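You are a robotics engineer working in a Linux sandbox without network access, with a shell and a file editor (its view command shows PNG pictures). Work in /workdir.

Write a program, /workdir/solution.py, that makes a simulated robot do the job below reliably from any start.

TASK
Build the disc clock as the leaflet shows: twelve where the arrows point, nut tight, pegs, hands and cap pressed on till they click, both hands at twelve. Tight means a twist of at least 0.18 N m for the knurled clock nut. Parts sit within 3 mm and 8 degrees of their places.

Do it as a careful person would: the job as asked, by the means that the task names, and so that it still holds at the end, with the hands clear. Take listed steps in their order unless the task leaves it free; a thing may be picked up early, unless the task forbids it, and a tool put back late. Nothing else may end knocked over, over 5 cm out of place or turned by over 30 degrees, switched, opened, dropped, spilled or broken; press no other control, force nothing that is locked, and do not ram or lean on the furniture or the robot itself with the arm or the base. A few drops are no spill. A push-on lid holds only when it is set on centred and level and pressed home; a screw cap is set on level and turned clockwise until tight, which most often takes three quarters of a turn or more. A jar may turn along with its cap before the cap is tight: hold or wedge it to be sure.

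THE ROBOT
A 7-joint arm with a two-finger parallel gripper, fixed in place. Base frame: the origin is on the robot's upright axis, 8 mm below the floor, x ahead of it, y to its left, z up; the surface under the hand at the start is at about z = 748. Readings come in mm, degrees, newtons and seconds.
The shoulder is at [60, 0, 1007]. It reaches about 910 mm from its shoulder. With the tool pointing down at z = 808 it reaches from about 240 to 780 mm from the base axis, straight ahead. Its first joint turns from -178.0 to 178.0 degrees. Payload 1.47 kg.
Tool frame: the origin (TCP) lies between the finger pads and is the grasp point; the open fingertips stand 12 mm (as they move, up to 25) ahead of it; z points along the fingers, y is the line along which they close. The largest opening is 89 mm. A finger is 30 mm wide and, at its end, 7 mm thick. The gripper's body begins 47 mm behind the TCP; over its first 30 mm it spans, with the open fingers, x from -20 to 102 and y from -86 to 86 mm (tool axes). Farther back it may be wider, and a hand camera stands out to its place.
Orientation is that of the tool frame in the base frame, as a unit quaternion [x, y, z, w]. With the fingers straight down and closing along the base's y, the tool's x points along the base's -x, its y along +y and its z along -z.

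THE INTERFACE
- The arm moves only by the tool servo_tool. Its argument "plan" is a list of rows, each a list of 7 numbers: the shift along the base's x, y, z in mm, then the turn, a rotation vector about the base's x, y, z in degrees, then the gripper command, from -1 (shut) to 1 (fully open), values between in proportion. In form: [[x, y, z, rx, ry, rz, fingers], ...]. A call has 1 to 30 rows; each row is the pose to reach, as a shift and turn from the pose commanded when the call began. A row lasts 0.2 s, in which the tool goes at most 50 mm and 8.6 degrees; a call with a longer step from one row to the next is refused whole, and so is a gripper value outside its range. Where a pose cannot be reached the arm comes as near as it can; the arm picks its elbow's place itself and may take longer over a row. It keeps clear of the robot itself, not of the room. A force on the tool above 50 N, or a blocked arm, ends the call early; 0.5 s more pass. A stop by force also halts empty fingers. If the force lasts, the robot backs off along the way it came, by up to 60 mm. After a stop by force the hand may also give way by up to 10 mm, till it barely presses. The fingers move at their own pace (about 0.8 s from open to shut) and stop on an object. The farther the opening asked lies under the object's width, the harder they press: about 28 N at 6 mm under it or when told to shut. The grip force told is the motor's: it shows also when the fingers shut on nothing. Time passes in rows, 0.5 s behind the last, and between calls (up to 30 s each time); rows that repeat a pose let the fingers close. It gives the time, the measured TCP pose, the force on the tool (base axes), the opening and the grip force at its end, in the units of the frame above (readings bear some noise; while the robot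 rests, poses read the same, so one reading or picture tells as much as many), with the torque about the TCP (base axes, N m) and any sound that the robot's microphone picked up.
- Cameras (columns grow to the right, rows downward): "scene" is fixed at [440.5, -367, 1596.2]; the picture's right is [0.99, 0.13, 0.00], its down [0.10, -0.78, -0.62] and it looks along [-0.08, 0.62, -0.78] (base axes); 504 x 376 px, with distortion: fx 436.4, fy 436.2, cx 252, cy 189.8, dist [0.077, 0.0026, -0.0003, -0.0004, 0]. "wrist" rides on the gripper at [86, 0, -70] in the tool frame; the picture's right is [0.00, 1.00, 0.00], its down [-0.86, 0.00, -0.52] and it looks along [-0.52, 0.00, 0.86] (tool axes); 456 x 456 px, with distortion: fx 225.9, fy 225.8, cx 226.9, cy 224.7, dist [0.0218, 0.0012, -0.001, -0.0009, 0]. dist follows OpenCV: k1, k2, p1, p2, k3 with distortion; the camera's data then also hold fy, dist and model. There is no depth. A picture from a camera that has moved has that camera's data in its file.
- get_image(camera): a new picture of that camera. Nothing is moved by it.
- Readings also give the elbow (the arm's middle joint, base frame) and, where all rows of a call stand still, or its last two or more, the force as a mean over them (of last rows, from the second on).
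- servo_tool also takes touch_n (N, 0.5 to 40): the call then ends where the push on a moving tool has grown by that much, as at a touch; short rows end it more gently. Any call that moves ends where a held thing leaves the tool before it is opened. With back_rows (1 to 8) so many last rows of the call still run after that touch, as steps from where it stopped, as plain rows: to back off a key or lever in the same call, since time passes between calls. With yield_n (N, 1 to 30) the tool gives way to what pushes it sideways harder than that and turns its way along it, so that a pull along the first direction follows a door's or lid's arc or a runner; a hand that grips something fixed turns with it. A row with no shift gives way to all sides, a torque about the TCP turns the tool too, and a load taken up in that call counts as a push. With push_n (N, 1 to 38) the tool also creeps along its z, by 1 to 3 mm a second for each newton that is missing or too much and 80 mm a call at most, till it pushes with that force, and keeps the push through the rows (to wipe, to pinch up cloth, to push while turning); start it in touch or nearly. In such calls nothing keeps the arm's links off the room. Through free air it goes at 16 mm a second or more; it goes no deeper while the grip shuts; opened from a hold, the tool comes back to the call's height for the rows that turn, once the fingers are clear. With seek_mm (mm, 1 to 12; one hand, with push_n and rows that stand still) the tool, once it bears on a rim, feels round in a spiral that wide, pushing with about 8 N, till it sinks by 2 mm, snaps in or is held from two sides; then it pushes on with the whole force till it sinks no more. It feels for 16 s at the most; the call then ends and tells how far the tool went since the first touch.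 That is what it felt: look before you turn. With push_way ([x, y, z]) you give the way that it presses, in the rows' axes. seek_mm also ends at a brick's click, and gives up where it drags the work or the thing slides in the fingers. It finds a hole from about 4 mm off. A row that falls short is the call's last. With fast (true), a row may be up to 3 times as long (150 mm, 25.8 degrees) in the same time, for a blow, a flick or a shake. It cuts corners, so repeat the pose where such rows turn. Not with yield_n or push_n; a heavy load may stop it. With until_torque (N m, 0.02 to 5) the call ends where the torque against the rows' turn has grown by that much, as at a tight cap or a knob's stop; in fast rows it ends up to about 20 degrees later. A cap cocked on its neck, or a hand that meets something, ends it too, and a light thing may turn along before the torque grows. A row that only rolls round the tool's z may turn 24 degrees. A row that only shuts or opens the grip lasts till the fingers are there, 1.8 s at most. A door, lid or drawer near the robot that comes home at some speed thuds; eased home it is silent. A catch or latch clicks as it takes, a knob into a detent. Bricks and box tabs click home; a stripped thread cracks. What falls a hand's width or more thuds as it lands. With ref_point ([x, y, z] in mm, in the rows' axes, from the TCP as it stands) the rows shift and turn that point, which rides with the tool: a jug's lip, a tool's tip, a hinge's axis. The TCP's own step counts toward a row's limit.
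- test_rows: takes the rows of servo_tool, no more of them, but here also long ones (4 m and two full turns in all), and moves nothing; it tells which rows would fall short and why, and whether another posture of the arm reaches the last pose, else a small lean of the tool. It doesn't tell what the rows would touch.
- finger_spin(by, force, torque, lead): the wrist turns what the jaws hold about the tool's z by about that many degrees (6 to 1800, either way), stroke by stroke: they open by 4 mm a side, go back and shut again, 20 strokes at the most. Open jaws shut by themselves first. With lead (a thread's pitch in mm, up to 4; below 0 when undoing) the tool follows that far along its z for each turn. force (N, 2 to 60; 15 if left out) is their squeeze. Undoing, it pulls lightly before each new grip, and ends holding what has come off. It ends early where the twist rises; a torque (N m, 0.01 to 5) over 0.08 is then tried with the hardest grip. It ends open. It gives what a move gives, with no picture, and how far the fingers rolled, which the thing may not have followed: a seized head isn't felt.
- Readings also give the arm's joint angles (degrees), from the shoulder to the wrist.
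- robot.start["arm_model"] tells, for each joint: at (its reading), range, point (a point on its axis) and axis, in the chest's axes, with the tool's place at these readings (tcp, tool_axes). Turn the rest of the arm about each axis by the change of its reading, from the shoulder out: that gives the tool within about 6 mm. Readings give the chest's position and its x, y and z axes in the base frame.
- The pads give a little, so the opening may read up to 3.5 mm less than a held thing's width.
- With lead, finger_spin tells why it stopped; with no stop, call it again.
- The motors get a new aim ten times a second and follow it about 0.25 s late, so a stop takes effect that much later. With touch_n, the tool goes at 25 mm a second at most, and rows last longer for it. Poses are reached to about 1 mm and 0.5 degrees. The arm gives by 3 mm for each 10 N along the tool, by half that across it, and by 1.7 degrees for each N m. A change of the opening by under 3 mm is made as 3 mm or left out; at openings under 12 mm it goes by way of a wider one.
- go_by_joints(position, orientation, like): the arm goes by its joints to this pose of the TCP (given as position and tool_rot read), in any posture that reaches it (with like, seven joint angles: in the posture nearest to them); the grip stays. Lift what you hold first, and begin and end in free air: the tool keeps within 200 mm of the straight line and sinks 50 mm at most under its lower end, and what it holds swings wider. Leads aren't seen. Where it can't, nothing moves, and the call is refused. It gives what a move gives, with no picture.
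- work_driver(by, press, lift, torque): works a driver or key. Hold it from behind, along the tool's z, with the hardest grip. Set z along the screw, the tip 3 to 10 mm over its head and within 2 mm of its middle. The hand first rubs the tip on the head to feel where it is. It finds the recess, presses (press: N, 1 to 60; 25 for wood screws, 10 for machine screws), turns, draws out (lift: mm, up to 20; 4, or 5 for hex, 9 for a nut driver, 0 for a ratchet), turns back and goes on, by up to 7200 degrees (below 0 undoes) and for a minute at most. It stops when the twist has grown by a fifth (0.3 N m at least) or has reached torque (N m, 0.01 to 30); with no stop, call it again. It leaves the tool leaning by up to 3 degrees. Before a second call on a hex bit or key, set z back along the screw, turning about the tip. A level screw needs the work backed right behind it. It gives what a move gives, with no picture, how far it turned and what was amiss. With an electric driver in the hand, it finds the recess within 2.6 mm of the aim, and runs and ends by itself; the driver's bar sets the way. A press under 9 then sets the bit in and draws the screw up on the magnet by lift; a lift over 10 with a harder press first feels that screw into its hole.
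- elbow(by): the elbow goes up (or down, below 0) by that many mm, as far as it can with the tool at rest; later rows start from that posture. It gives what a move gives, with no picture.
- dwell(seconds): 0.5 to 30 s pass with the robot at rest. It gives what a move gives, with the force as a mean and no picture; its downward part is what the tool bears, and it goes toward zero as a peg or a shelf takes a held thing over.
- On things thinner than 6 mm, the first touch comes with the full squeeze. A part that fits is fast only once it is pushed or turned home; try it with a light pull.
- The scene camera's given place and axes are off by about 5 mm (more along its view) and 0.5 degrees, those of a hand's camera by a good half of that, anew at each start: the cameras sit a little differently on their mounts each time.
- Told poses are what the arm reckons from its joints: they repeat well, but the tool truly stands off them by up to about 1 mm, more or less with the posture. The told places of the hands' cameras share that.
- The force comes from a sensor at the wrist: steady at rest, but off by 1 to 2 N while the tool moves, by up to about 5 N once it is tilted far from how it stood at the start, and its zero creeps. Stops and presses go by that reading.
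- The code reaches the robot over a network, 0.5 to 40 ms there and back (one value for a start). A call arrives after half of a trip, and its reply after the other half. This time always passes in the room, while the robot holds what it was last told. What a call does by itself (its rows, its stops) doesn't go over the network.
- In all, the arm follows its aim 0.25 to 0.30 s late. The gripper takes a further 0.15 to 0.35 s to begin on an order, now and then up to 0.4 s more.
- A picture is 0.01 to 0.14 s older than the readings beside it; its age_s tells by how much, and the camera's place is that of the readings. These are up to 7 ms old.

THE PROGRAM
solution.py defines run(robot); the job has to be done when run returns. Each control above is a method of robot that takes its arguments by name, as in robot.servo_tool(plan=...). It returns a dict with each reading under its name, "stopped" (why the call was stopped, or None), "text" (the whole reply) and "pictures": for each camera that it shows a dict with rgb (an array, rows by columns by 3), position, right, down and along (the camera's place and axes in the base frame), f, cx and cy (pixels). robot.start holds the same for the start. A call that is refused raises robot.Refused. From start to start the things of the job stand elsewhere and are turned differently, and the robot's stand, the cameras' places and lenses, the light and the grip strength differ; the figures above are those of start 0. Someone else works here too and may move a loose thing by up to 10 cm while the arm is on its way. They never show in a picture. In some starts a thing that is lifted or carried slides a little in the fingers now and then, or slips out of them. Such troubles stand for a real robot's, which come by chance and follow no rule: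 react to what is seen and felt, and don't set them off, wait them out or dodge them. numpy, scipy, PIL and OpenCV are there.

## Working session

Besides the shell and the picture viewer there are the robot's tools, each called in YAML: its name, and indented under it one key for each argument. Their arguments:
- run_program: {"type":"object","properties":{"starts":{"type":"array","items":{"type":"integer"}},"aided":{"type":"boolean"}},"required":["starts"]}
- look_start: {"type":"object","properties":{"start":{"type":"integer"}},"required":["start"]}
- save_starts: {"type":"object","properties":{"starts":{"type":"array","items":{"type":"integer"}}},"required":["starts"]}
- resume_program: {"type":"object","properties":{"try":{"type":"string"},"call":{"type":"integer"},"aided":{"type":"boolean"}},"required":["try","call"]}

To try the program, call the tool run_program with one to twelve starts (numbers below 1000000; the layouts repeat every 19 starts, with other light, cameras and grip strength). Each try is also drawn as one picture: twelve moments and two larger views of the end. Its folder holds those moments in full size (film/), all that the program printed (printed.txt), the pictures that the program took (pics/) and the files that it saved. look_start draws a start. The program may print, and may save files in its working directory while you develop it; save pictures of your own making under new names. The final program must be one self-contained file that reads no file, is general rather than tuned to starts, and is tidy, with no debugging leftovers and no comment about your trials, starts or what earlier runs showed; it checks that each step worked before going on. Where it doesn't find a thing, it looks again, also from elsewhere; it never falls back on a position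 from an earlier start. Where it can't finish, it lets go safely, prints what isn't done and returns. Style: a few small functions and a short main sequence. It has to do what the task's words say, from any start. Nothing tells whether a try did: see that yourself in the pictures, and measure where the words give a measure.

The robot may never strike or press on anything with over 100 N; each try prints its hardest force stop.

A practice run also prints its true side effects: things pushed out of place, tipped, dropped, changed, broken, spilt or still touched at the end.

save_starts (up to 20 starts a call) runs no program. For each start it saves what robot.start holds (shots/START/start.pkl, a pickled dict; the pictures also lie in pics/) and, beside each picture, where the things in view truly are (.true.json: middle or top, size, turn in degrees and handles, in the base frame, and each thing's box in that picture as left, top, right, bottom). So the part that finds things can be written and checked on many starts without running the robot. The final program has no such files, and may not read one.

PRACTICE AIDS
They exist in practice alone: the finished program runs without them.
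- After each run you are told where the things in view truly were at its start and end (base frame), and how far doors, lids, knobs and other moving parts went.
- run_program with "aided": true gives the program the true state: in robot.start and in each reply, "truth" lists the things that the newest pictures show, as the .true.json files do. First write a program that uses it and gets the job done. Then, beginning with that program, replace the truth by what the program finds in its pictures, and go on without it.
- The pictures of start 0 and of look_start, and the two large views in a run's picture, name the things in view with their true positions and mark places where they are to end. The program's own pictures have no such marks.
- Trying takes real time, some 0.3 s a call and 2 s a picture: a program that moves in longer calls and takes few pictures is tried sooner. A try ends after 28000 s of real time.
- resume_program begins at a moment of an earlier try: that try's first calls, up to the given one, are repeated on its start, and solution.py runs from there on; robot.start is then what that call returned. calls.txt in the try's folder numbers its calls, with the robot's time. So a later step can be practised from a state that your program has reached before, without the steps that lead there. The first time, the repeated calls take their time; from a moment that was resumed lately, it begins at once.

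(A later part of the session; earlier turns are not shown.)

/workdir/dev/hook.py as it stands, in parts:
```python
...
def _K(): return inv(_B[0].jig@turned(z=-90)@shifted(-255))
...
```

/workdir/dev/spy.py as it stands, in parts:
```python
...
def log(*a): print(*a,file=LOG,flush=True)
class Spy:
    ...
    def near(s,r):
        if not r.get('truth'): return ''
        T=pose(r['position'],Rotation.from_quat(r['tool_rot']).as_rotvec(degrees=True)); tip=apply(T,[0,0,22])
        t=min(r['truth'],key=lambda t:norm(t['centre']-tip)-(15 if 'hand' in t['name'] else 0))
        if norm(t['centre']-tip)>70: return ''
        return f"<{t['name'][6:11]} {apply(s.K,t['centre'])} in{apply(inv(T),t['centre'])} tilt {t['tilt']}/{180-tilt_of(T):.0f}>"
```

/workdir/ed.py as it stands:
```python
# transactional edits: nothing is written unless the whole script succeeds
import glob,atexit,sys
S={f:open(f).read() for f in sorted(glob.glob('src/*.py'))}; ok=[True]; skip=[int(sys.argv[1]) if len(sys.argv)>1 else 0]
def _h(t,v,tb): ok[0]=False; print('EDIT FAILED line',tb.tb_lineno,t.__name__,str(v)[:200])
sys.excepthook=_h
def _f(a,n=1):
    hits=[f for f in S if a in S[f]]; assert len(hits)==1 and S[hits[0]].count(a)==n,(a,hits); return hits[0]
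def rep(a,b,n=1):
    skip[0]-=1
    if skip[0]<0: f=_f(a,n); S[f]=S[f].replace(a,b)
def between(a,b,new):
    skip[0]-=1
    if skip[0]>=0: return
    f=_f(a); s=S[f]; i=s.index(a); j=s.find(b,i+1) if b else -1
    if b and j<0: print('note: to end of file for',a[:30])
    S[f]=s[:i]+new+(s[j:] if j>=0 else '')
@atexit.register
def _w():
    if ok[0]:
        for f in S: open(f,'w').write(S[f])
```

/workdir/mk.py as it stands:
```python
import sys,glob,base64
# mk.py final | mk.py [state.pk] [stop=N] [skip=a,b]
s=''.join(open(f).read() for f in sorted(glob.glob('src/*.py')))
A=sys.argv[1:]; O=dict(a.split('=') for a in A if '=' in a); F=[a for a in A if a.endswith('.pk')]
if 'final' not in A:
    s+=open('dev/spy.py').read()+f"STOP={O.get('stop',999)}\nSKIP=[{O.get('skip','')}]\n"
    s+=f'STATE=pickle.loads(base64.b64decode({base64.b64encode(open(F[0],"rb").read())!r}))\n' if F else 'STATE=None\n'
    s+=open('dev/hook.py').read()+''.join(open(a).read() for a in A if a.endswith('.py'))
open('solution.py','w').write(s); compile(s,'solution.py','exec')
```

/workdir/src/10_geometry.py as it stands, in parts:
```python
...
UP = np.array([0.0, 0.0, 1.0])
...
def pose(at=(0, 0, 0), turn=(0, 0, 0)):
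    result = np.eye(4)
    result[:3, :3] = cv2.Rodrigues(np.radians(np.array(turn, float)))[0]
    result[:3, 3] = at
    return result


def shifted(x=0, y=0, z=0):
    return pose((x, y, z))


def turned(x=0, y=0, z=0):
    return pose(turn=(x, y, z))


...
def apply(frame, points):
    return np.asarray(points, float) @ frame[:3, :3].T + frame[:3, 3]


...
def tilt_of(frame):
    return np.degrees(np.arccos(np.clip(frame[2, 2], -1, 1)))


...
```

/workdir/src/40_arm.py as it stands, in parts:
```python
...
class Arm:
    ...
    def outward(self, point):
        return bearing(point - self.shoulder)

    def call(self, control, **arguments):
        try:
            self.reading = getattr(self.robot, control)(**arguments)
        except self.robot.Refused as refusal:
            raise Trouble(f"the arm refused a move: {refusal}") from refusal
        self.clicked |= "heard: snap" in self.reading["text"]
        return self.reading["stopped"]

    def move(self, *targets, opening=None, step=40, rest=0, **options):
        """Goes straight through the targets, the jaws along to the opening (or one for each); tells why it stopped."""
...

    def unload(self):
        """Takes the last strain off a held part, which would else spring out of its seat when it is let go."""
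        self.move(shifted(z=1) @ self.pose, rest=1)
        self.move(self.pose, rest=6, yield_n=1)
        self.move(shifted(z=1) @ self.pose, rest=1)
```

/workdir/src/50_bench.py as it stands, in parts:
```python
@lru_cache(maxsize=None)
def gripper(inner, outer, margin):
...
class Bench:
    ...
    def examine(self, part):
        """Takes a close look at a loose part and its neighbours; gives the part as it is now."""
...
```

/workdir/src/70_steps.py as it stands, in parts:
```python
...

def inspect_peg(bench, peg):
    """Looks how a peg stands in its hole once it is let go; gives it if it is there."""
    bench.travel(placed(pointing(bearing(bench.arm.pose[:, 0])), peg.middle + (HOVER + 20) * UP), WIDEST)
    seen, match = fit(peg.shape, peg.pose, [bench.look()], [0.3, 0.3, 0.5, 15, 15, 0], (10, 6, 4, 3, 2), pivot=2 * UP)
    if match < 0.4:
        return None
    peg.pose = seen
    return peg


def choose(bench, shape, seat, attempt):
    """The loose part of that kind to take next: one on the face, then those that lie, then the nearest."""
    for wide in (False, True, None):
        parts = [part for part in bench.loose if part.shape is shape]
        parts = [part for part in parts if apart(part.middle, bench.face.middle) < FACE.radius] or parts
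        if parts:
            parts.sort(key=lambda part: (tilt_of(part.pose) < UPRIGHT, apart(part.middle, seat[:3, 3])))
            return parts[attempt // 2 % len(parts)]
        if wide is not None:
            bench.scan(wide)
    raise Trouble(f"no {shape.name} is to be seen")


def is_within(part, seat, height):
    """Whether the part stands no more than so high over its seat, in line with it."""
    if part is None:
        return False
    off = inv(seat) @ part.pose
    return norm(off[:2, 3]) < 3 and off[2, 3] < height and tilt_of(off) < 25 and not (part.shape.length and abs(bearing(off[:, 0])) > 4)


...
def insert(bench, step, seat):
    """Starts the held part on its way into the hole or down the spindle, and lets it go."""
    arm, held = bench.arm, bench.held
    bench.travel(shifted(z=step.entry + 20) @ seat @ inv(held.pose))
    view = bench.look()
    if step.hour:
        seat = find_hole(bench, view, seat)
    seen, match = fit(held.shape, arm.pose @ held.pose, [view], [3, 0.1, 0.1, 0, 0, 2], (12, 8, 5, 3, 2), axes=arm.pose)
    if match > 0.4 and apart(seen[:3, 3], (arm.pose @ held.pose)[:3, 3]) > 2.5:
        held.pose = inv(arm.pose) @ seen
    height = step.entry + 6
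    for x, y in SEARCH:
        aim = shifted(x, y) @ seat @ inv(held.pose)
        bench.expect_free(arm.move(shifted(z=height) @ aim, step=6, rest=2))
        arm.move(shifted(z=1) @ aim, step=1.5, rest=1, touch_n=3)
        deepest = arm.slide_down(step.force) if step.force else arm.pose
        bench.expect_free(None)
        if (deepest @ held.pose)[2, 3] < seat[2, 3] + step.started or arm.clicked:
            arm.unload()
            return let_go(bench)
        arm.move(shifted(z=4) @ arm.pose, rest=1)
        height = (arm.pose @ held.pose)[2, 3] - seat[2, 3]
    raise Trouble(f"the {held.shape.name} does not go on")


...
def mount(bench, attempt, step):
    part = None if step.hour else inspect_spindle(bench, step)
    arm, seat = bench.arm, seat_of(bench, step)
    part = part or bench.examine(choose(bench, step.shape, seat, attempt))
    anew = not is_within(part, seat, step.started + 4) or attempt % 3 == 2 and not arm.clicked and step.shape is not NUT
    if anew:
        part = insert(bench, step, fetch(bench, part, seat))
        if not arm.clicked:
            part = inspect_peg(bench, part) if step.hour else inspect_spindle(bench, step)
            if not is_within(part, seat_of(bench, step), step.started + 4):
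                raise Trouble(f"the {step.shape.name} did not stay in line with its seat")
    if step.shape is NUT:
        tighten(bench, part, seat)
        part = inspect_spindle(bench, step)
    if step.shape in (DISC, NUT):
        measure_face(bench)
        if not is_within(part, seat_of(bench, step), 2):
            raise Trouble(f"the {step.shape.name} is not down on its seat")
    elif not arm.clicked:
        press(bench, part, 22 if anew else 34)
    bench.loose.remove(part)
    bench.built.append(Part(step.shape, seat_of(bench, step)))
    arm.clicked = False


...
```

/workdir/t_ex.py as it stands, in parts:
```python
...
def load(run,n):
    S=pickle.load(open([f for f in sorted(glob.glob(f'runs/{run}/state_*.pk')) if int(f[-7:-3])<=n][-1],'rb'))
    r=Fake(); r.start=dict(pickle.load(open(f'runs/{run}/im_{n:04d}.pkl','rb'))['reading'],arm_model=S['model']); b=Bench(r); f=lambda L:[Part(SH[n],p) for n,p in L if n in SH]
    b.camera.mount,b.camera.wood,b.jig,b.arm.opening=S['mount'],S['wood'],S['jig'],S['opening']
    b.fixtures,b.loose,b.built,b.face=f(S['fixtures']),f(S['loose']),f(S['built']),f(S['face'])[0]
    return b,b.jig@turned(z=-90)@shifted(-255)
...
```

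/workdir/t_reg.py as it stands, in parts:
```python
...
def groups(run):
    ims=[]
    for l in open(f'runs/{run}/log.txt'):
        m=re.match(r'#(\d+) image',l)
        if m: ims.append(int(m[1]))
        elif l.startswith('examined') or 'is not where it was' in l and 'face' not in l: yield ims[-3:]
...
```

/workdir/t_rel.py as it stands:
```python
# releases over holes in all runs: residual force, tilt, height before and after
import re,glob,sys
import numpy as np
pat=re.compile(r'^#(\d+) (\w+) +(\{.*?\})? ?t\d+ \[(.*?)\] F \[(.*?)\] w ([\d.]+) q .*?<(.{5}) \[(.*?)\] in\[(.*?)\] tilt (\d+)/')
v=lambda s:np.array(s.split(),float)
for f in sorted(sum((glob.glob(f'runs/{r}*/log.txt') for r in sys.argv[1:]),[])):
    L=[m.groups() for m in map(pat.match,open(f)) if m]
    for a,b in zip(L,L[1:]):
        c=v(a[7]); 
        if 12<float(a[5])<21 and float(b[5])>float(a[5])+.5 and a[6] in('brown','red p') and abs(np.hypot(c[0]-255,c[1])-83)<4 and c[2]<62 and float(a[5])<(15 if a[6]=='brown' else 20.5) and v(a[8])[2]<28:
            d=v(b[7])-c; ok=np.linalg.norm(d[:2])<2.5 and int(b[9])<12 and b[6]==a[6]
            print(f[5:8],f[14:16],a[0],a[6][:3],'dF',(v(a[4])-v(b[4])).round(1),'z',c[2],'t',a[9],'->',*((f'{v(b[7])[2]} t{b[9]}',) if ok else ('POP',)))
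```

```bash
cd /workdir && python t_rel.py 022 023 025 026 027 028 030 031 033 | sed 's/  */ /g' | cut -c1-90
```

```text
022 1/ 192 red dF [0. 0.8 2.8] z 50.2 t 0 -> 51.2 t0
022 1/ 219 red dF [ 1.1 -0.8 1.1] z 47.2 t 1 -> 47.2 t1
022 1/ 242 red dF [0.2 0.6 1.6] z 51.2 t 0 -> 51.2 t0
022 1/ 269 red dF [0.2 0.8 1.2] z 51.2 t 0 -> 51.2 t0
022 1/ 337 bro dF [0.6 0.6 0.8] z 47.2 t 0 -> 47.2 t0
022 1/ 383 bro dF [0.3 1.3 1.3] z 51.2 t 0 -> 51.2 t1
022 1/ 430 bro dF [-0.6 1. 3.1] z 50.2 t 1 -> 51.2 t1
022 1/ 484 bro dF [-0.4 0.9 1.1] z 51.2 t 1 -> 51.2 t1
022 1/ 514 bro dF [-0.3 0. 2.3] z 51.2 t 1 -> 52.2 t11
022 1/ 546 bro dF [0.1 0. 3. ] z 47.2 t 1 -> 48.2 t1
022 1/ 574 bro dF [-0.5 0.8 2.9] z 51.2 t 3 -> POP
022 1/ 628 bro dF [-0.1 0.9 1.6] z 51.2 t 1 -> POP
022 1/ 658 bro dF [0.2 0.5 2.6] z 48.2 t 4 -> 48.2 t4
025 29 175 red dF [-0.4 1.9 0.5] z 49.7 t 0 -> 49.7 t0
025 29 196 red dF [0.4 0.4 0.9] z 51.7 t 2 -> 51.7 t2
025 29 227 red dF [0.3 0.7 1.5] z 51.7 t 2 -> 51.7 t2
025 29 279 red dF [ 0.4 -0.1 1.9] z 53.7 t 2 -> 55.7 t4
025 33 192 red dF [-0.1 0.9 0.4] z 49.0 t 0 -> 49.0 t0
025 33 239 red dF [-0.1 1.1 1.5] z 54.0 t 13 -> POP
025 33 335 red dF [0.7 1.1 2.2] z 54.0 t 2 -> POP
025 33 406 red dF [-0.6 0.3 1.9] z 54.0 t 9 -> POP
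025 33 447 red dF [0.2 0.1 0.6] z 55.0 t 179 -> POP
027 33 204 red dF [-0.1 0. 0.6] z 53.0 t 0 -> 53.0 t0
028 33 197 red dF [0. 0.1 0.2] z 56.0 t 0 -> 56.0 t0
028 33 203 red dF [0.1 0.1 1.1] z 56.0 t 0 -> 56.0 t0
028 33 209 red dF [0.2 0.5 0.2] z 56.0 t 0 -> 56.0 t1
028 33 215 red dF [0.4 2.4 1.7] z 55.0 t 0 -> 56.0 t5
028 33 221 red dF [0.3 0.5 1.1] z 54.0 t 5 -> POP
028 33 226 red dF [-0.3 -0.2 1. ] z 55.0 t 42 -> POP
028 33 231 red dF [ 0.3 -0.7 1. ] z 55.0 t 43 -> POP
028 33 242 red dF [-0.4 -0.2 1.1] z 55.0 t 43 -> POP
030 38 255 red dF [-0.2 0. 0.4] z 55.8 t 3 -> 55.8 t4
030 38 312 red dF [0.1 0. 0.4] z 55.8 t 1 -> 55.8 t1
030 38 354 red dF [ 0.1 -0.8 1.5] z 53.8 t 4 -> POP
030 38 409 red dF [ 0.3 -0.4 1.7] z 53.8 t 1 -> 55.8 t1
030 38 455 red dF [ 0.2 0.1 -0.2] z 55.8 t 4 -> 55.8 t4
030 38 598 bro dF [ 0.2 -0.3 0.1] z 55.8 t 6 -> POP
030 44 223 red dF [ 0. -0.1 -1.3] z 49.2 t 0 -> 48.2 t1
030 44 311 red dF [0. 0.3 0.6] z 55.2 t 2 -> 56.2 t2
030 44 347 red dF [ 0.7 2.9 -1.8] z 52.2 t 0 -> 51.2 t1
030 44 381 red dF [ 0.2 0.4 -1.5] z 53.2 t 2 -> 52.2 t2
030 44 460 bro dF [0.1 0.3 0.6] z 55.2 t 4 -> 56.2 t4
030 48 202 red dF [ 0.1 0.1 -1. ] z 53.1 t 2 -> 52.1 t1
030 48 247 red dF [-0.1 0. 0.3] z 56.1 t 5 -> POP
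030 48 293 red dF [-0.2 -0.2 1.5] z 55.1 t 1 -> 57.1 t5
030 48 329 red dF [0.4 0.9 1.7] z 57.1 t 3 -> 57.1 t4
030 48 366 red dF [0.2 0. 0.6] z 56.1 t 0 -> 57.1 t1
030 48 433 bro dF [0.2 0.1 0.2] z 56.1 t 4 -> 57.1 t5
031 48 390 bro dF [2.7 2.9 0.3] z 53.1 t 10 -> 53.1 t10
033 48 420 bro dF [0.1 0. 0.1] z 58.1 t 0 -> POP
033 48 528 bro dF [ 0. 0.2 -0.1] z 58.1 t 1 -> POP
033 48 618 bro dF [ 0.1 -0.3 0.8] z 56.1 t 0 -> 57.1 t1
033 48 697 bro dF [-0.3 -0.2 -0.2] z 57.1 t 1 -> 57.1 t1
033 48 773 bro dF [-0.1 0.1 -0.1] z 59.1 t 1 -> POP
033 48 894 bro dF [-0.2 -0.1 0. ] z 57.1 t 0 -> 57.1 t0
033 48 978 bro dF [ 0.1 -0.1 -0.1] z 57.1 t 1 -> 57.1 t1
033 48 1016 bro dF [-0.1 0.1 -0.2] z 58.1 t 0 -> POP
033 48 1107 bro dF [0. 0. 0.] z 58.1 t 2 -> POP
033 48 1163 bro dF [0.2 0. 0.1] z 58.1 t 0 -> 57.1 t1
033 48 1200 bro dF [ 0.1 -0.1 -0.1] z 57.1 t 0 -> 57.1 t1
033 48 1236 bro dF [-0.3 0. -0.1] z 57.1 t 0 -> 57.1 t0
```

```bash
cd /workdir && cat > /tmp/e1.py <<'EOF'
from ed import *
between('    def unload(self):','@lru_cache','''    def unload(self, idle):
        """Takes the strain off a held part. One that is let go under strain, or lifted clear, springs off its seat."""
        for _ in range(4):
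            strain = np.subtract(self.reading["wrist_force"], idle)
            if abs(strain).max() > 1:
                self.move(pose(np.clip(np.trunc(strain), -1, 1)) @ self.pose, rest=2)


''')
rep('''        arm.move(shifted(z=1) @ aim, step=1.5, rest=1, touch_n=3)
''','''        idle = arm.reading["wrist_force"]
        arm.move(shifted(z=1) @ aim, step=1.5, rest=1, touch_n=3)
''')
rep('arm.unload()','arm.unload(idle)')
between('def inspect_peg(','def choose(','')
rep('inspect_peg(bench, part) if','bench.examine(part) if')
rep('tilt_of(off) < 25','tilt_of(off) < 20')
EOF
PYTHONPATH=. python /tmp/e1.py && python mk.py
```

```text
note: to end of file for     def unload(self):
```

run_program:
  starts: [38,40,44,41]
  aided: true

```text
start 38: the program ran to its end; ended at 1668 s after 1008 calls; force stops 0; side effects: none; picture: runs/034_start38/film.png
truly, at the start (base frame, mm): clock face middle [201.0, 506.0, 777.0], turned -47.0 degrees; brown centre disc middle [584.0, 269.0, 762.0], turned -47.0 degrees; small brown peg middle [289.0, 213.0, 752.0], turned -179.0 degrees; small brown peg middle [408.0, 55.0, 752.0], turned -122.0 degrees; small brown peg middle [469.0, 38.0, 760.0], turned -47.0 degrees; small brown peg middle [662.0, -16.0, 752.0], turned -26.0 degrees; small brown peg middle [378.0, 131.0, 752.0], turned 135.0 degrees; small brown peg middle [471.0, 109.0, 760.0], turned -47.0 degrees; small brown peg middle [506.0, 72.0, 760.0], turned -47.0 degrees; small brown peg middle [659.0, 44.0, 752.0], turned 107.0 degrees; large red peg middle [474.0, 179.0, 760.0], turned -47.0 degrees; large red peg middle [549.0, 160.0, 755.0], turned -48.0 degrees; large red peg middle [542.0, 107.0, 760.0], turned -47.0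 degrees; large red peg middle [603.0, 45.0, 754.0], turned -176.0 degrees; knurled clock nut middle [538.0, 226.0, 763.0], turned -47.0 degrees; short blue hour hand middle [619.0, 177.0, 762.0], turned -47.0 degrees
truly, at the end (base frame, mm): clock face middle [375.0, 321.0, 783.0], turned -47.0 degrees; brown centre disc middle [375.0, 320.0, 793.0], turned 118.0 degrees; small brown peg middle [289.0, 213.0, 752.0], turned -179.0 degrees; small brown peg middle [408.0, 55.0, 752.0], turned -122.0 degrees; small brown peg middle [469.0, 38.0, 760.0], turned -47.0 degrees; small brown peg middle [662.0, -16.0, 752.0], turned -26.0 degrees; small brown peg middle [378.0, 131.0, 752.0], turned 135.0 degrees; small brown peg middle [471.0, 109.0, 760.0], turned -47.0 degrees; small brown peg middle [506.0, 72.0, 760.0], turned -47.0 degrees; small brown peg middle [659.0, 44.0, 752.0], turned 107.0 degrees; large red peg middle [435.0, 377.0, 793.0], turned 9.0 degrees; large red peg middle [67.0, 732.0, 755.0], turned -34.0 degrees; large red peg middle [431.0, 260.0, 793.0], turned -26.0 degrees; large red peg middle [314.0, 264.0, 793.0], turned -86.0 degrees; knurled clock nut middle [375.0, 321.0, 800.0], turned -42.0 degrees; short blue hour hand middle [619.0, 177.0, 762.0], turned -47.0 degrees
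Stopped, as no red peg is to be seen. Not mounted: red peg, brown peg, brown peg, brown peg, brown peg, brown peg, brown peg, brown peg, brown peg, hour hand, minute hand, cap.

start 40: the program ran to its end; ended at 779 s after 407 calls; force stops 0; side effects: none; picture: runs/034_start40/film.png
truly, at the start (base frame, mm): clock face middle [407.0, 263.0, 763.0], turned -88.0 degrees; brown centre disc middle [542.0, -167.0, 748.0], turned -88.0 degrees; small brown peg middle [329.0, -127.0, 738.0], turned 136.0 degrees; small brown peg middle [302.0, -217.0, 746.0], turned -88.0 degrees; small brown peg middle [239.0, -244.0, 738.0], turned 131.0 degrees; small brown peg middle [254.0, -319.0, 738.0], turned -153.0 degrees; small brown peg middle [350.0, -165.0, 746.0], turned -88.0 degrees; small brown peg middle [352.0, -215.0, 746.0], turned -88.0 degrees; small brown peg middle [354.0, -265.0, 746.0], turned -88.0 degrees; small brown peg middle [356.0, -315.0, 746.0], turned -88.0 degrees; large red peg middle [289.0, -24.0, 740.0], turned 40.0 degrees; large red peg middle [402.0, -213.0, 746.0], turned -88.0 degrees; large red peg middle [451.0, -278.0, 740.0], turned 53.0 degrees; large red peg middle [406.0, -313.0, 746.0], turned -88.0 degrees; knurled clock nut middle [476.0, -179.0, 748.0], turned -89.0 degrees; short blue hour hand middle [508.0, -259.0, 748.0], turned -88.0 degrees
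truly, at the end (base frame, mm): clock face middle [417.0, 9.0, 769.0], turned -88.0 degrees; brown centre disc middle [418.0, 8.0, 779.0], turned 79.0 degrees; small brown peg middle [329.0, -127.0, 738.0], turned 136.0 degrees; small brown peg middle [302.0, -217.0, 746.0], turned -88.0 degrees; small brown peg middle [239.0, -244.0, 738.0], turned 131.0 degrees; small brown peg middle [254.0, -319.0, 738.0], turned -153.0 degrees; small brown peg middle [350.0, -165.0, 746.0], turned -88.0 degrees; small brown peg middle [352.0, -215.0, 746.0], turned -88.0 degrees; small brown peg middle [354.0, -265.0, 746.0], turned -88.0 degrees; small brown peg middle [356.0, -315.0, 746.0], turned -88.0 degrees; large red peg middle [500.0, 11.0, 779.0], turned 111.0 degrees; large red peg middle [420.0, -74.0, 779.0], turned -71.0 degrees; large red peg middle [334.0, 6.0, 786.0], turned -57.0 degrees; large red peg middle [406.0, -313.0, 746.0], turned -88.0 degrees; knurled clock nut middle [418.0, 8.0, 786.0], turned 6.0 degrees; short blue hour hand middle [508.0, -259.0, 748.0], turned -88.0 degrees
Stopped, as a pose is out of reach. Not mounted: red peg, red peg, brown peg, brown peg, brown peg, brown peg, brown peg, brown peg, brown peg, brown peg, hour hand, minute hand, cap.

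start 44: the program ran to its end; ended at 1702 s after 977 calls; force stops 0; side effects: none; picture: runs/034_start44/film.png
truly, at the start (base frame, mm): clock face middle [121.0, 515.0, 772.0], turned -39.0 degrees; brown centre disc middle [533.0, 334.0, 757.0], turned -39.0 degrees; small brown peg middle [327.0, 183.0, 747.0], turned -85.0 degrees; small brown peg middle [393.0, 88.0, 747.0], turned -94.0 degrees; small brown peg middle [430.0, 56.0, 747.0], turned -159.0 degrees; small brown peg middle [506.0, 26.0, 747.0], turned -42.0 degrees; small brown peg middle [251.0, 232.0, 747.0], turned 101.0 degrees; small brown peg middle [444.0, 159.0, 755.0], turned -39.0 degrees; small brown peg middle [483.0, 128.0, 755.0], turned -39.0 degrees; small brown peg middle [573.0, 96.0, 747.0], turned -173.0 degrees; large red peg middle [422.0, 294.0, 749.0], turned 110.0 degrees; large red peg middle [475.0, 198.0, 755.0], turned -39.0 degrees; large red peg middle [528.0, 209.0, 749.0], turned -32.0 degrees; large red peg middle [633.0, 120.0, 749.0], turned -3.0 degrees; knurled clock nut middle [494.0, 285.0, 758.0], turned -39.0 degrees; short blue hour hand middle [587.0, 238.0, 752.0], turned -42.0 degrees
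truly, at the end (base frame, mm): clock face middle [319.0, 355.0, 778.0], turned -39.0 degrees; small brown peg middle [349.0, 277.0, 788.0], turned -143.0 degrees; small brown peg middle [306.0, 273.0, 789.0], turned -54.0 degrees; small brown peg middle [242.0, 325.0, 788.0], turned 4.0 degrees; small brown peg middle [237.0, 368.0, 788.0], turned 12.0 degrees; large red peg middle [267.0, 290.0, 788.0], turned 151.0 degrees; large red peg middle [255.0, 407.0, 788.0], turned 46.0 degrees; short blue hour hand middle [639.0, 92.0, 746.0], turned -161.0 degrees; long green minute hand middle [623.0, 227.0, 757.0], turned -39.0 degrees; brass spindle cap middle [542.0, 255.0, 751.0], turned -24.0 degrees; top knob middle [635.0, -59.0, 752.0], turned -39.0 degrees; large tier middle [791.0, 8.0, 755.0], turned -39.0 degrees; orange sleeve middle [689.0, -102.0, 762.0], turned -39.0 degrees
Stopped, as the hour hand has moved. Not mounted: hour hand, minute hand, cap.

start 41: the program ran to its end; ended at 2085 s after 1165 calls; force stops 0; side effects: none; picture: runs/034_start41/film.png
truly, at the start (base frame, mm): clock face middle [295.0, 503.0, 777.0], turned -39.0 degrees; brown centre disc middle [705.0, 317.0, 762.0], turned -39.0 degrees; small brown peg middle [409.0, 254.0, 752.0], turned -95.0 degrees; small brown peg middle [471.0, 139.0, 752.0], turned -162.0 degrees; small brown peg middle [621.0, 73.0, 759.0], turned -39.0 degrees; small brown peg middle [703.0, 17.0, 752.0], turned 28.0 degrees; small brown peg middle [440.0, 218.0, 752.0], turned -124.0 degrees; small brown peg middle [614.0, 143.0, 759.0], turned -39.0 degrees; small brown peg middle [653.0, 111.0, 759.0], turned -39.0 degrees; small brown peg middle [691.0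, 79.0, 759.0], turned -39.0 degrees; large red peg middle [634.0, 243.0, 755.0], turned -42.0 degrees; large red peg middle [646.0, 182.0, 759.0], turned -39.0 degrees; large red peg middle [684.0, 150.0, 759.0], turned -39.0 degrees; large red peg middle [723.0, 118.0, 759.0], turned -39.0 degrees; knurled clock nut middle [665.0, 268.0, 763.0], turned -39.0 degrees; short blue hour hand middle [759.0, 237.0, 762.0], turned -45.0 degrees
truly, at the end (base frame, mm): clock face middle [491.0, 341.0, 783.0], turned -40.0 degrees; brown centre disc middle [491.0, 341.0, 793.0], turned 119.0 degrees; small brown peg middle [569.0, 369.0, 793.0], turned -89.0 degrees; small brown peg middle [506.0, 422.0, 793.0], turned -99.0 degrees; small brown peg middle [413.0, 313.0, 793.0], turned 1.0 degrees; small brown peg middle [519.0, 263.0, 793.0], turned -81.0 degrees; small brown peg middle [573.0, 326.0, 793.0], turned -91.0 degrees; small brown peg middle [463.0, 419.0, 793.0], turned -3.0 degrees; small brown peg middle [476.0, 259.0, 793.0], turned -27.0 degrees; small brown peg middle [409.0, 356.0, 793.0], turned 170.0 degrees; large red peg middle [545.0, 404.0, 793.0], turned -21.0 degrees; large red peg middle [554.0, 287.0, 793.0], turned -25.0 degrees; large red peg middle [437.0, 278.0, 793.0], turned -13.0 degrees; large red peg middle [428.0, 395.0, 793.0], turned -10.0 degrees; knurled clock nut middle [491.0, 341.0, 800.0], turned -37.0 degrees; short blue hour hand middle [504.0, 356.0, 809.0], turned -40.0 degrees
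The nut looks out of place.
```

```bash
cd /workdir && sed -i "s/| tr '\\\\n' ' '; echo/| grep -v 'found no way' | tr '\\\\n' ' '; echo/" T && ./T 034; python t_rel.py 034 | sed 's/  */ /g' | cut -c4-90; grep -h '^ press' runs/034*/log.txt | awk '{printf "%s%s ", $2, substr($3,1,1)}'
```

```text
## 034_start38: survey mount_face cen0@72 nut0@118 red12@180 !red peg is not where it was#248 red3@302 red6@340 red9@377 !!! TROUBLE no red peg is to be seen#427 !!! TROUBLE no red peg is to be seen#487 !!! TROUBLE no red peg is to be seen#574 !!! TROUBLE no red peg is to be seen#660 !!! TROUBLE no red peg is to be seen#746 !!! TROUBLE no red peg is to be seen#832 !!! TROUBLE no red peg is to be seen#918 !!! TROUBLE no red peg is to be seen#1006 END call 1008 cpu 347 real 1773 
## 034_start40: survey mount_face cen0@71 nut0@120 red12@200 red3@257 red6@294 !!! TROUBLE a pose is out of reach#323 !!! TROUBLE a pose is out of reach#329 !!! TROUBLE a pose is out of reach#355 !!! TROUBLE a pose is out of reach#361 !!! TROUBLE a pose is out of reach#367 !!! TROUBLE a pose is out of reach#393 !!! TROUBLE a pose is out of reach#399 !!! TROUBLE a pose is out of reach#405 END call 407 cpu 36 real 932 
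## 034_start41: survey mount_face cen0@88 nut0@132 red12@194 red3@253 red6@291 red9@329 bro1@367 !brown peg did not click#454 bro2@479 bro11@537 bro4@597 bro10@695 bro5@732 bro7@770 bro8@809 !brown peg did not stay in line with its seat#839 hou0@916 min0@966 cap0@1028 END call 1165 cpu 94 real 2665 
## 034_start44: survey mount_face cen0@85 nut0@130 red12@192 red3@230 red6@268 red9@304 bro1@341 bro2@404 bro11@466 bro4@548 bro10@625 bro5@681 bro7@754 bro8@791 hou0@830 !hour hand has moved#868 !hour hand has moved#883 !hour hand has moved#898 !hour hand has moved#913 !hour hand has moved#930 !hour hand has moved#945 !hour hand has moved#960 !hour hand has moved#975 END call 977 cpu 64 real 1993 
 38 236 red dF [-0.1 0.4 0.1] z 55.9 t 2 -> POP
 38 278 red dF [-0.2 0. 0.5] z 55.9 t 0 -> 55.9 t0
 38 321 red dF [0.2 0.3 0.5] z 54.9 t 0 -> 55.9 t0
 38 358 red dF [0. 0.1 0.2] z 55.9 t 6 -> 55.9 t7
 40 236 red dF [0. 0. 0.5] z 54.6 t 0 -> 55.6 t1
 40 276 red dF [ 0. 0.1 -0.4] z 53.6 t 0 -> 53.6 t0
 40 314 red dF [0.1 0.1 0. ] z 54.6 t 0 -> 54.6 t1
 40 346 red dF [-0.2 0.8 0.5] z 53.6 t 1 -> 55.6 t2
 40 384 red dF [0. 0.2 0.2] z 54.6 t 1 -> 54.6 t2
 41 233 red dF [0.6 0. 0.2] z 55.4 t 0 -> 56.4 t0
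 41 272 red dF [-0.2 -0.1 0.1] z 56.4 t 0 -> 56.4 t1
 41 311 red dF [0.2 0.1 0.1] z 55.4 t 0 -> 56.4 t0
 41 349 red dF [ 0.2 0.1 -0.1] z 54.4 t 1 -> 55.4 t1
 41 430 bro dF [0.4 0.2 0.4] z 56.4 t 3 -> 56.4 t4
 41 519 bro dF [-0.1 0.3 0.9] z 53.4 t 1 -> 56.4 t3
 41 577 bro dF [0.3 0. 0. ] z 56.4 t 3 -> 56.4 t3
 41 675 bro dF [-0.1 0.1 0.4] z 55.4 t 0 -> 56.4 t0
 41 714 bro dF [0.2 0. 0.6] z 53.4 t 2 -> 53.4 t2
 41 750 bro dF [0.5 0.4 0.9] z 55.4 t 0 -> 56.4 t0
 41 789 bro dF [0. 0.1 0.4] z 55.4 t 4 -> 56.4 t4
 41 830 bro dF [0.1 0. 0.2] z 56.4 t 3 -> POP
 41 896 bro dF [0.1 0.1 0.6] z 55.4 t 1 -> 56.4 t1
 41 1075 red dF [-0.3 0. 0.4] z 48.4 t 1 -> 48.4 t1
 41 1116 red dF [ 0.1 -0.4 0.4] z 48.4 t 1 -> 48.4 t1
 44 209 red dF [-0.2 0.5 0.3] z 53.1 t 0 -> 53.1 t0
 44 248 red dF [ 0.3 -0.2 0.7] z 55.1 t 0 -> 56.1 t0
 44 287 red dF [0.7 0.1 0.2] z 56.1 t 0 -> 56.1 t1
 44 323 red dF [0. 0.2 0.7] z 54.1 t 0 -> 56.1 t0
 44 383 bro dF [ 0.1 -0.4 0.5] z 55.1 t 0 -> 56.1 t1
 44 447 bro dF [-0.3 0. 0.3] z 56.1 t 2 -> 56.1 t2
 44 526 bro dF [ 0.1 -0.1 0.1] z 56.1 t 2 -> 56.1 t3
 44 607 bro dF [-0.4 0.1 0.8] z 54.1 t 1 -> 54.1 t1
 44 664 bro dF [-0.4 -0.1 1. ] z 54.1 t 2 -> 54.1 t2
 44 737 bro dF [-0.3 0.4 -0.2] z 56.1 t 1 -> 56.1 t1
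 44 773 bro dF [-0.2 0. 0.8] z 54.1 t 2 -> 56.1 t4
 44 811 bro dF [-0.1 0.1 1. ] z 55.1 t 1 -> 56.1 t1
19C 16C 16C 13C 13C 16C 16C 13C 13C 22[ 31C 13C 13C 19C 13C 19C 19C 19C 19C 10C 19C 10C 19C 10C 13C 16C 16C 19C 13C 10C 10C 13C 16C 
```

```bash
cd /workdir && ./P 034_start38 230 239 | cut -c1-120;  ./P 034_start41 824 832 | cut -c1-120; ./P 034_start38 353 360 | cut -c1-120; ./P 034_start41 425 432| cut -c1-120;  ./P 034_start41 439 456| cut -c1-120
```

```text
#230 go_by  [254.3 82.2 99.1] F [0.3 -0.3 -0] w 20.0 <[254.1 82.9 75.9] t2/0> 
#231 image
 fit find_hole hole [0.2 -0.5 -0] m0.96
 fit insert red peg [0.4 -0.5 -0] m0.50
#232 {5} [254.9 81 85.4] F [0.1 -0.2 -0.1] w 20.0 <[254.8 82.2 61.9] t2/0> 
#233 {10, t3} [255.1 81.7 77.9] F [-0.3 -0.4 1.5] w 20.0 <[254.1 82.9 54.9] t2/0> TOUCH8
#234 {3} [255.5 81 78.5] F [0 2.2 1] w 20.0 <[254.8 82.2 54.9] t2/0> 
#235 {3} [255.8 81.5 78.3] F [-0.7 -1.3 0.7] w 20.0 <[255.5 82.9 54.9] t2/0> 
#236 {3} [254.9 82 79.4] F [0.1 0.1 -0.1] w 20.0 <[254.1 82.9 55.9] t2/0> 
#237 {3} [254.8 81.6 79.3] F [0.1 -0.1 -0.1] w 28.8 
let go red peg [254.3 82.7 58.7] t0 y81 m1.00 <[171.5 -107.6 -41.3] t0>
#238 {2} [254.5 81.7 104.1] F [0.1 -0.4 -0] w 28.8 
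#239 {3} [254.3 81.7 104.2] F [0.2 -0.3 -0.1] w 88.8 
#824 go_by  [184.4 -39.5 149.1] F [-0.4 -0.2 0.1] w 13.7 <[184.9 -40.3 126.4] t3/0> 
#825 {5} [181.4 -39.3 99.8] F [-0.3 -0.3 0.6] w 13.7 <[182.1 -40 77.4] t3/0> 
#826 image
 fit find_hole hole [-0.4 -0.1 -0] m0.99
 fit insert brown peg [-0 -0.1 -0] m0.35
#827 {5} [181.5 -39.9 85.5] F [-0.2 -0.2 0.3] w 13.7 <[181.9 -41.4 62.4] t3/0> 
#828 {10, t3} [181.8 -39.8 77.6] F [-0.2 -0.1 1.6] w 13.7 <[182.7 -40.7 55.4] t3/0> TOUCH8
#829 {3} [182.5 -39.9 78] F [-1.4 -0.8 1.4] w 13.7 <[182.7 -40.7 55.4] t3/0> 
#830 {3} [181.8 -40.1 79.2] F [-0.2 -0.1 0.5] w 13.7 <[181.9 -41.4 56.4] t3/0> 
#831 {3} [181.8 -40.1 79.2] F [-0.3 -0.1 0.3] w 21.6 <[180.6 -47.6 54.4] t180/0> 
let go brown peg [181.7 -40.9 59.1] t0 y69 m1.00 <[-1.1 -6.7 -2.1] t180>
#832 {2} [181.6 -40 104.5] F [-0.3 -0.5 0.4] w 21.6 <[180.6 -47.6 54.4] t180/0> 
#353 {3} [619.3 -22.7 32.3] F [0.1 -0.2 0.4] w 20.0 <[612.6 -23.3 8.9] t0/0> 
picked sc1.08 o12 lean0 w20.0 at [-7.5 0 20.2] <[0.8 -0.3 -0.7] t0>
#354 {2} [619.2 -22.1 57.2] F [-0.1 -0.2 0.1] w 20.0 <[611.9 -22.6 33.9] t0/0> 
#355 go_by  [253.3 -76.6 99.2] F [0.4 -0.3 0.1] w 20.0 <[253 -83.4 75.9] t0/0> 
#356 image
 fit find_hole hole [-0.1 -0.7 -0] m0.90
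 fit insert red peg [0 0.1 -0] m0.73
#357 {5} [253.6 -75.6 84.6] F [0.2 -0.3 0.2] w 20.0 <[253.7 -82.7 61.9] t0/0> 
#358 {10, t3} [253.4 -75.3 78.4] F [0.1 -0.1 0.5] w 20.0 <[253.7 -82.7 55.9] t6/0> TOUCH7
#359 {3} [253.4 -75.2 78.4] F [0.1 -0.2 0.3] w 28.4 <[254.4 -82 55.9] t7/0> 
let go red peg [253.5 -82.8 58.2] t0 y139 m1.00 <[0.8 0.8 0.2] t7>
#360 {2} [254.2 -74.5 103.8] F [0.3 -0.1 0.4] w 28.4 <[254.4 -82 55.9] t7/0> 
#425 image
 fit find_hole hole [-2.3 1 0] m0.95
 fit insert brown peg [-0.5 -1.2 -0] m0.46
#426 {5} [296.5 71.3 85.1] F [-0.2 -0.2 0.3] w 14.0 <[296.9 70.8 63.4] t0/0> 
#427 {10, t3} [296.9 71.6 76.9] F [0 -0.2 1.5] w 14.0 <[296.9 70.8 54.4] t0/0> TOUCH9
#428 {3} [296 71.4 78.1] F [0.8 0.5 0.5] w 14.0 <[296.9 70.8 56.4] t0/0> 
#429 {3} [296.6 71.4 77.8] F [-1.1 -0.9 0.6] w 14.0 <[296.9 70.8 55.4] t3/0> 
#430 {3} [295.9 71.2 77.9] F [0.3 0.1 0.6] w 14.0 <[296.9 70.8 56.4] t3/0> 
#431 {3} [295.9 71.2 77.9] F [-0.1 -0.1 0.2] w 21.6 <[296.9 70.8 56.4] t4/0> 
let go brown peg [295.9 71 58.5] t0 y8 m1.00 <[1.1 -0.2 0.4] t4>
#432 {2} [296.1 71 103.1] F [-0.2 -0.1 0.1] w 21.6 <[296.9 70.8 56.4] t4/0> 
#439 go_by  [276.4 79.8 234.8] F [-0.2 -0.1 0] w 88.7 
#440 {9} [277.1 79.8 113] F [-0.2 -0.3 0.2] w 88.7 <[296.9 70.8 56.4] t4/0> 
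#441 image
examined brown peg [295.9 70.7 58] t0 y40 m0.69 <[1.1 0 1] t4> im 441
#442 {2} [277 80.1 138.2] F [-0.1 0 0] w 88.7 <[296.9 70.8 56.4] t4/0> 
#443 {3} [277 80.1 138.1] F [-0.1 -0.1 0.2] w 0.0 <[296.9 70.8 56.4] t4/0> 
#444 go_by  [296.3 71.5 119.5] F [-0.3 0 0.1] w 0.0 <[296.9 70.8 56.4] t4/0> 
#445 {4} [295.1 70.4 94.6] F [-0.3 -0.1 0.3] w 0.0 <[296.9 70.8 56.4] t4/0> 
#446 {9, t2} [296.1 71.5 89] F [-0.3 0.1 0.9] w 0.0 <[296.9 70.8 55.4] t1/0> TOUCH9
#447 {6, p4, push_way: [-0.3, -0.2, -0.9]} [296.1 70.4 88.4] F [-0.4 0.6 3.4] w 0.0 <[296.9 70.8 54.4] t4/0> 
#448 {6, p7, push_way: [-0.3, -0.2, -0.9]} [295.7 70.1 87.6] F [0.3 1.7 6.3] w 0.0 <[296.9 70.8 53.4] t4/0> 
#449 {6, p10, push_way: [-0.3, -0.2, -0.9]} [295.4 69.5 87] F [0.5 1.8 9.8] w 0.0 <[297.6 70 53.4] t5/1> 
#450 {6, p13, push_way: [-0.3, -0.2, -0.9]} [295.3 69.7 86.6] F [0.4 2.7 12.6] w 0.0 <[297.6 70 52.4] t4/1> 
#451 {6, p16, push_way: [-0.3, -0.2, -0.9]} [294.8 68.8 84.7] F [0.2 2 16.4] w 0.0 <[296.8 69.3 51.4] t8/1> 
#452 {6, p19, push_way: [-0.3, -0.2, -0.9]} [294.4 68.5 84.4] F [0.3 3.2 19.4] w 0.0 <[296.8 69.3 50.4] t8/2> 
#453 {6, p22, push_way: [-0.3, -0.2, -0.9]} [294.4 68.7 84.2] F [-0.1 4.4 21.9] w 0.0 <[296.8 69.3 50.4] t8/2> 
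#454 {9, p1, push_way: [-0.3, -0.2, -0.9]} [295.5 68.9 85.8] F [-0.2 -0.1 1.9] w 0.0 <[296.8 69.3 51.4] t6/0> 
 press 22 [-0.6 -2.6 -3.2] <[296.8 69.3 51.4] t6/0>
!!! TROUBLE the brown peg did not click call 454
#455 {2} [295.4 69 110.1] F [-0.1 0 0.2] w 0.0 <[296.8 69.3 52.4] t11/0> 
#456 {3} [295.4 69.1 110.2] F [-0.2 0.1 0.2] w 88.7 <[296.8 69.3 52.4] t11/0> 
```

```bash
cd /workdir && cat > dev/y4.py <<'EOF'
def build(b):
    a=b.arm; a.opening=0; f0=np.array(a.reading['wrist_force'])
    def st(t=''): log('S',t,f"{apply(_K(),a.pose[:3,3])} F{_K()[:3,:3]@(a.reading['wrist_force']-f0)} {R.near(R.last)[7:].split('in')[0][-6:]} {R.near(R.last).split('tilt')[-1]}")
    inw=-turned(z=a.outward(a.pose[:3,3]))[:3,0]
    a.move(shifted(z=-4)@a.pose,step=1.1,rest=3); st()
    for n in range(7): a.move(shifted(z=-1)@a.pose,rest=3); st('d')
    a.call('dwell',seconds=15); st('wait')
    for n in range(7): a.move(shifted(z=1)@a.pose,rest=3); st('u')
    for n in range(10): a.move(pose(-UP+inw*(n in(5,8)))@a.pose,rest=3); st('d')
    for n in range(10): a.move(pose(UP-inw*(n in(1,4)))@a.pose,rest=3); st('u')
EOF
python mk.py runs/034_start41/state_0809.pk dev/y4.py; grep -A12 "^#89[0-9]" runs/034_start41/log.txt | grep press; grep '^ press' runs/034_start41/log.txt | cut -c1-60 | tail -5
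```

```text
 press 19 CLICK [-0.5 -3.9 -7.3] <brown [212.3 -72.1  48.4] 
 press 19 CLICK [ 0.  -3.1 -7.3] <brown [181.9 -41.4  48.4] 
 press 19 CLICK [-0.2 -1.  -1.1] <blue  [255.5  18.8  64.4] 
 press 10 CLICK [-0.1 -0.6 -1.2] <blue  [255.5  18.8  64.4] 
 press 19 CLICK [ 0.  -0.5 -1.1] <blue  [255.5  18.8  64.4] 
```

```bash
cd /workdir && python mk.py runs/034_start38/state_0180.pk dev/y4.py
```

```text
(no output)
```

resume_program:
  try: "034_start38"
  call: 232
  aided: true

```text
start 38: the program ran to its end; ended at 581 s after 36 calls; force stops 0; side effects: clock peg3 is still touched; picture: runs/035_start38/film.png
truly, at the start (base frame, mm): clock face middle [201.0, 506.0, 777.0], turned -47.0 degrees; brown centre disc middle [584.0, 269.0, 762.0], turned -47.0 degrees; small brown peg middle [289.0, 213.0, 752.0], turned -179.0 degrees; small brown peg middle [408.0, 55.0, 752.0], turned -122.0 degrees; small brown peg middle [469.0, 38.0, 760.0], turned -47.0 degrees; small brown peg middle [662.0, -16.0, 752.0], turned -26.0 degrees; small brown peg middle [378.0, 131.0, 752.0], turned 135.0 degrees; small brown peg middle [471.0, 109.0, 760.0], turned -47.0 degrees; small brown peg middle [506.0, 72.0, 760.0], turned -47.0 degrees; small brown peg middle [659.0, 44.0, 752.0], turned 107.0 degrees; large red peg middle [474.0, 179.0, 760.0], turned -47.0 degrees; large red peg middle [549.0, 160.0, 755.0], turned -48.0 degrees; large red peg middle [542.0, 107.0, 760.0], turned -47.0 degrees; large red peg middle [603.0, 45.0, 754.0], turned -176.0 degrees; knurled clock nut middle [538.0, 226.0, 763.0], turned -47.0 degrees; short blue hour hand middle [619.0, 177.0, 762.0], turned -47.0 degrees
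truly, at the end (base frame, mm): clock face middle [375.0, 320.0, 783.0], turned -47.0 degrees; brown centre disc middle [375.0, 320.0, 793.0], turned 118.0 degrees; small brown peg middle [289.0, 213.0, 752.0], turned -179.0 degrees; small brown peg middle [408.0, 55.0, 752.0], turned -122.0 degrees; small brown peg middle [469.0, 38.0, 760.0], turned -47.0 degrees; small brown peg middle [662.0, -16.0, 752.0], turned -26.0 degrees; small brown peg middle [378.0, 131.0, 752.0], turned 135.0 degrees; small brown peg middle [471.0, 109.0, 760.0], turned -47.0 degrees; small brown peg middle [506.0, 72.0, 760.0], turned -47.0 degrees; small brown peg middle [659.0, 44.0, 752.0], turned 107.0 degrees; large red peg middle [474.0, 179.0, 760.0], turned -47.0 degrees; large red peg middle [435.0, 377.0, 803.0], turned -16.0 degrees; large red peg middle [542.0, 107.0, 760.0], turned -47.0 degrees; large red peg middle [603.0, 45.0, 754.0], turned -176.0 degrees; knurled clock nut middle [375.0, 320.0, 800.0], turned -42.0 degrees; short blue hour hand middle [619.0, 177.0, 762.0], turned -47.0 degrees
```

```bash
cd /workdir && grep '^S' runs/035*/log.txt | sed 's/  */ /g'
```

```text
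S [254.9 81.2 80.9] F[-0.2 0.1 0. ] 57.9] 2/0>
S d [254.8 81.3 79.8] F[ 0.1 0.1 -0. ] 56.9] 2/0>
S d [254.7 81.2 78.9] F[-0.2 0.8 0.2] 55.9] 2/0>
S d [254.6 81.3 78.4] F[0.1 0.1 1.1] 54.9] 2/0>
S d [254.6 81.3 78.1] F[0.1 0. 2.1] 54.9] 2/0>
S d [254.8 81.6 77.3] F[ 0.3 -0.1 2.7] 53.9] 2/0>
S d [254.8 81.7 76.8] F[ 0.2 -1.1 3.6] 53.9] 2/0>
S d [254.7 81.9 76.4] F[ 0.2 -1.4 4.2] 52.9] 2/0>
S wait [254.6 82.1 76.4] F[ 0.2 -0.5 3.7] 52.9] 2/0>
S u [254.6 82.1 76.4] F[ 0.4 -0.6 3.9] 52.9] 2/0>
S u [254.9 81.5 76.9] F[0.2 0.9 2.3] 53.9] 2/0>
S u [255.1 81.3 77.6] F[0.3 0.3 1.1] 53.9] 2/0>
S u [255. 81.3 78.6] F[0.1 0.3 0.3] 55.9] 2/0>
S u [254.9 81.3 79.8] F[-0.1 0.2 0. ] 56.9] 2/0>
S u [255. 81.3 80.7] F[ 0.1 0.1 -0.1] 57.9] 2/0>
S u [255.1 81.5 81.7] F[ 0.1 0.2 -0.4] 58.9] 2/0>
S d [255. 81.3 80.7] F[ 0.1 0.1 -0.2] 57.9] 2/0>
S d [254.9 81.3 79.7] F[ 0.1 0.1 -0.1] 55.9] 2/0>
S d [255. 81.3 78.7] F[0.1 0.3 0.1] 55.9] 2/0>
S d [255.1 81.4 78. ] F[ 0.1 -0.1 1.8] 54.9] 2/0>
S d [255.1 81.5 77.5] F[0. 0. 2.4] 53.9] 2/0>
S d [255.1 81.4 77.1] F[-0.2 1.6 2.8] 53.9] 2/0>
S d [255.1 81.3 76.7] F[-0.4 1. 4.1] 53.9] 2/0>
S d [255. 81.2 76.4] F[-0.4 0.9 4.7] 52.9] 2/0>
S d [255. 80.9 76.3] F[0.5 3.5 4.9] 52.9] 2/0>
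S d [255. 81.1 75.9] F[0. 1.5 6.9] 52.9] 2/0>
S u [255. 80.9 75.9] F[0.5 3.4 5. ] 52.9] 2/0>
S u [255.1 81.1 75.9] F[-0.5 1.1 4.7] 52.9] 2/0>
S u [255.1 81.1 75.9] F[0.4 0.9 3.7] 52.9] 2/0>
S u [255.2 80.9 76.6] F[0.7 2.5 2.5] 53.9] 2/0>
S u [255.5 81.1 77. ] F[0.3 0.9 1.5] 53.9] 1/0>
S u [255.4 81.2 77.4] F[0.1 0.4 1.2] 53.9] 1/0>
S u [255.3 81.1 78.5] F[0.1 0.4 0.4] 54.9] 1/0>
S u [255.4 81.2 79.7] F[-0.1 0.2 -0.1] 55.9] 1/0>
S u [255.3 81.3 80.7] F[-0.1 0.1 0. ] 56.9] 1/0>
S u [255.2 81.3 81.7] F[-0. 0.1 0.2] 57.9] 1/0>
```

```bash
cd /workdir && cat > t_k.py <<'EOF'
import re,glob,sys,pickle
import numpy as np
pat=re.compile(r'^#(\d+) (\w+) +(\{.*?\})? ?t\d+ \[(.*?)\] F \[(.*?)\] w ([\d.]+) q')
v=lambda s:np.array(s.split(),float)
for f in sorted(sum((glob.glob(f'runs/{r}*/log.txt') for r in sys.argv[1:]),[])):
    S=pickle.load(open(sorted(glob.glob(f[:-7]+'state*'))[-1],'rb')); K=np.array([[0,-1,0,255],[1,0,0,0],[0,0,1,0],[0,0,0,1.]])@np.linalg.inv(S['jig']); sh=(K@[60,0,0,1])[:2]
    L=[m.groups() for m in map(pat.match,open(f)) if m]; o=[]
    for i,a in enumerate(L):
        if a[2] and "'push_n': 4" in a[2] and 'yield' not in a[2]:
            j=i
            while "'push_n': 1," not in L[j+1][2]: j+=1
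            j=max(j-1,i); p0,p1=v(L[i-1][3]),v(L[j][3]); F=v(L[j][4])-v(L[i-2][4]); u=(p0[:2]-sh); r=np.linalg.norm(u); u/=r
            d=(p1-p0)[:2]@u; o.append(f'r{r:.0f} {F[2]:.0f}N d{d:.1f} f{F[:2]@u:.1f} ={(d-F[:2]@u/1.8)/F[2]:.2f}')
    print(f[5:16],' | '.join(o))
EOF
python t_k.py 033 034; python - <<'EOF'
import pickle,glob
r=pickle.load(open('/workdir/runs/034_start38/im_0231.pkl','rb'))['reading']; print(r.keys())
for f in sorted(glob.glob('/workdir/runs/034_start41/im_08*.pkl')):
    r=pickle.load(open(f,'rb'))['reading']
    if any('mean' in k for k in r): print({k:r[k] for k in r if 'force' in k}); print([l for l in r['text'].split('\n') if 'mean' in l]); break
EOF
```

```text
033_start48 r482 10N d-0.9 f1.2 =-0.16 | r462 14N d-1.7 f2.5 =-0.23 | r467 10N d-0.8 f2.1 =-0.20 | r386 17N d-1.5 f1.4 =-0.13 | r436 19N d0.3 f3.0 =-0.07 | r437 18N d-1.2 f1.7 =-0.12 | r346 10N d-1.1 f1.6 =-0.19 | r325 14N d-1.9 f0.4 =-0.15
034_start38 r532 17N d-1.8 f2.9 =-0.21 | r453 13N d-1.5 f2.4 =-0.21 | r368 14N d-1.9 f1.3 =-0.19
034_start40 r441 10N d-0.9 f2.5 =-0.23 | r366 9N d-0.6 f2.6 =-0.22
034_start41 r632 12N d-1.3 f3.7 =-0.28 | r573 12N d-1.8 f3.0 =-0.28 | r469 10N d-1.5 f2.3 =-0.29 | r542 10N d-1.2 f2.1 =-0.25 | r630 19N d-3.3 f3.3 =-0.27 | r630 28N d-1.1 f5.5 =-0.15 | r608 10N d-1.7 f1.2 =-0.25 | r615 9N d-2.3 f1.5 =-0.36 | r529 16N d-1.9 f1.2 =-0.16 | r584 9N d-1.8 f1.6 =-0.29 | r492 17N d-2.0 f1.6 =-0.17 | r474 18N d-2.3 f-0.2 =-0.12 | r501 16N d-1.7 f1.1 =-0.14 | r550 16N d-1.0 f2.4 =-0.15 | r549 8N d-0.0 f-0.3 =0.01 | r549 18N d-0.5 f-0.5 =-0.01
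034_start44 r523 6N d-0.6 f2.9 =-0.35 | r442 17N d-1.8 f1.4 =-0.15 | r357 7N d-1.0 f1.9 =-0.29 | r453 10N d-1.2 f2.4 =-0.26 | r512 13N d-1.8 f2.1 =-0.22 | r483 13N d-2.3 f-0.0 =-0.17 | r516 16N d-1.3 f0.9 =-0.11 | r400 9N d-1.5 f1.7 =-0.26 | r492 7N d-0.8 f-0.4 =-0.08 | r367 7N d-1.1 f1.3 =-0.27 | r374 11N d-2.1 f0.2 =-0.20 | r409 13N d-1.3 f1.1 =-0.15
dict_keys(['stopped', 'text', 'time', 'position', 'tool_rot', 'wrist_force', 'wrist_torque', 'width', 'gripper_force', 'joint angles', 'elbow', 'chest position', 'chest axes'])
{'wrist_force': [-0.4, 0.0, 0.6], 'mean force': [-0.33, -0.01, 0.51], 'gripper_force': 26.8}
['mean force: [-0.33, -0.01, 0.51]']
```

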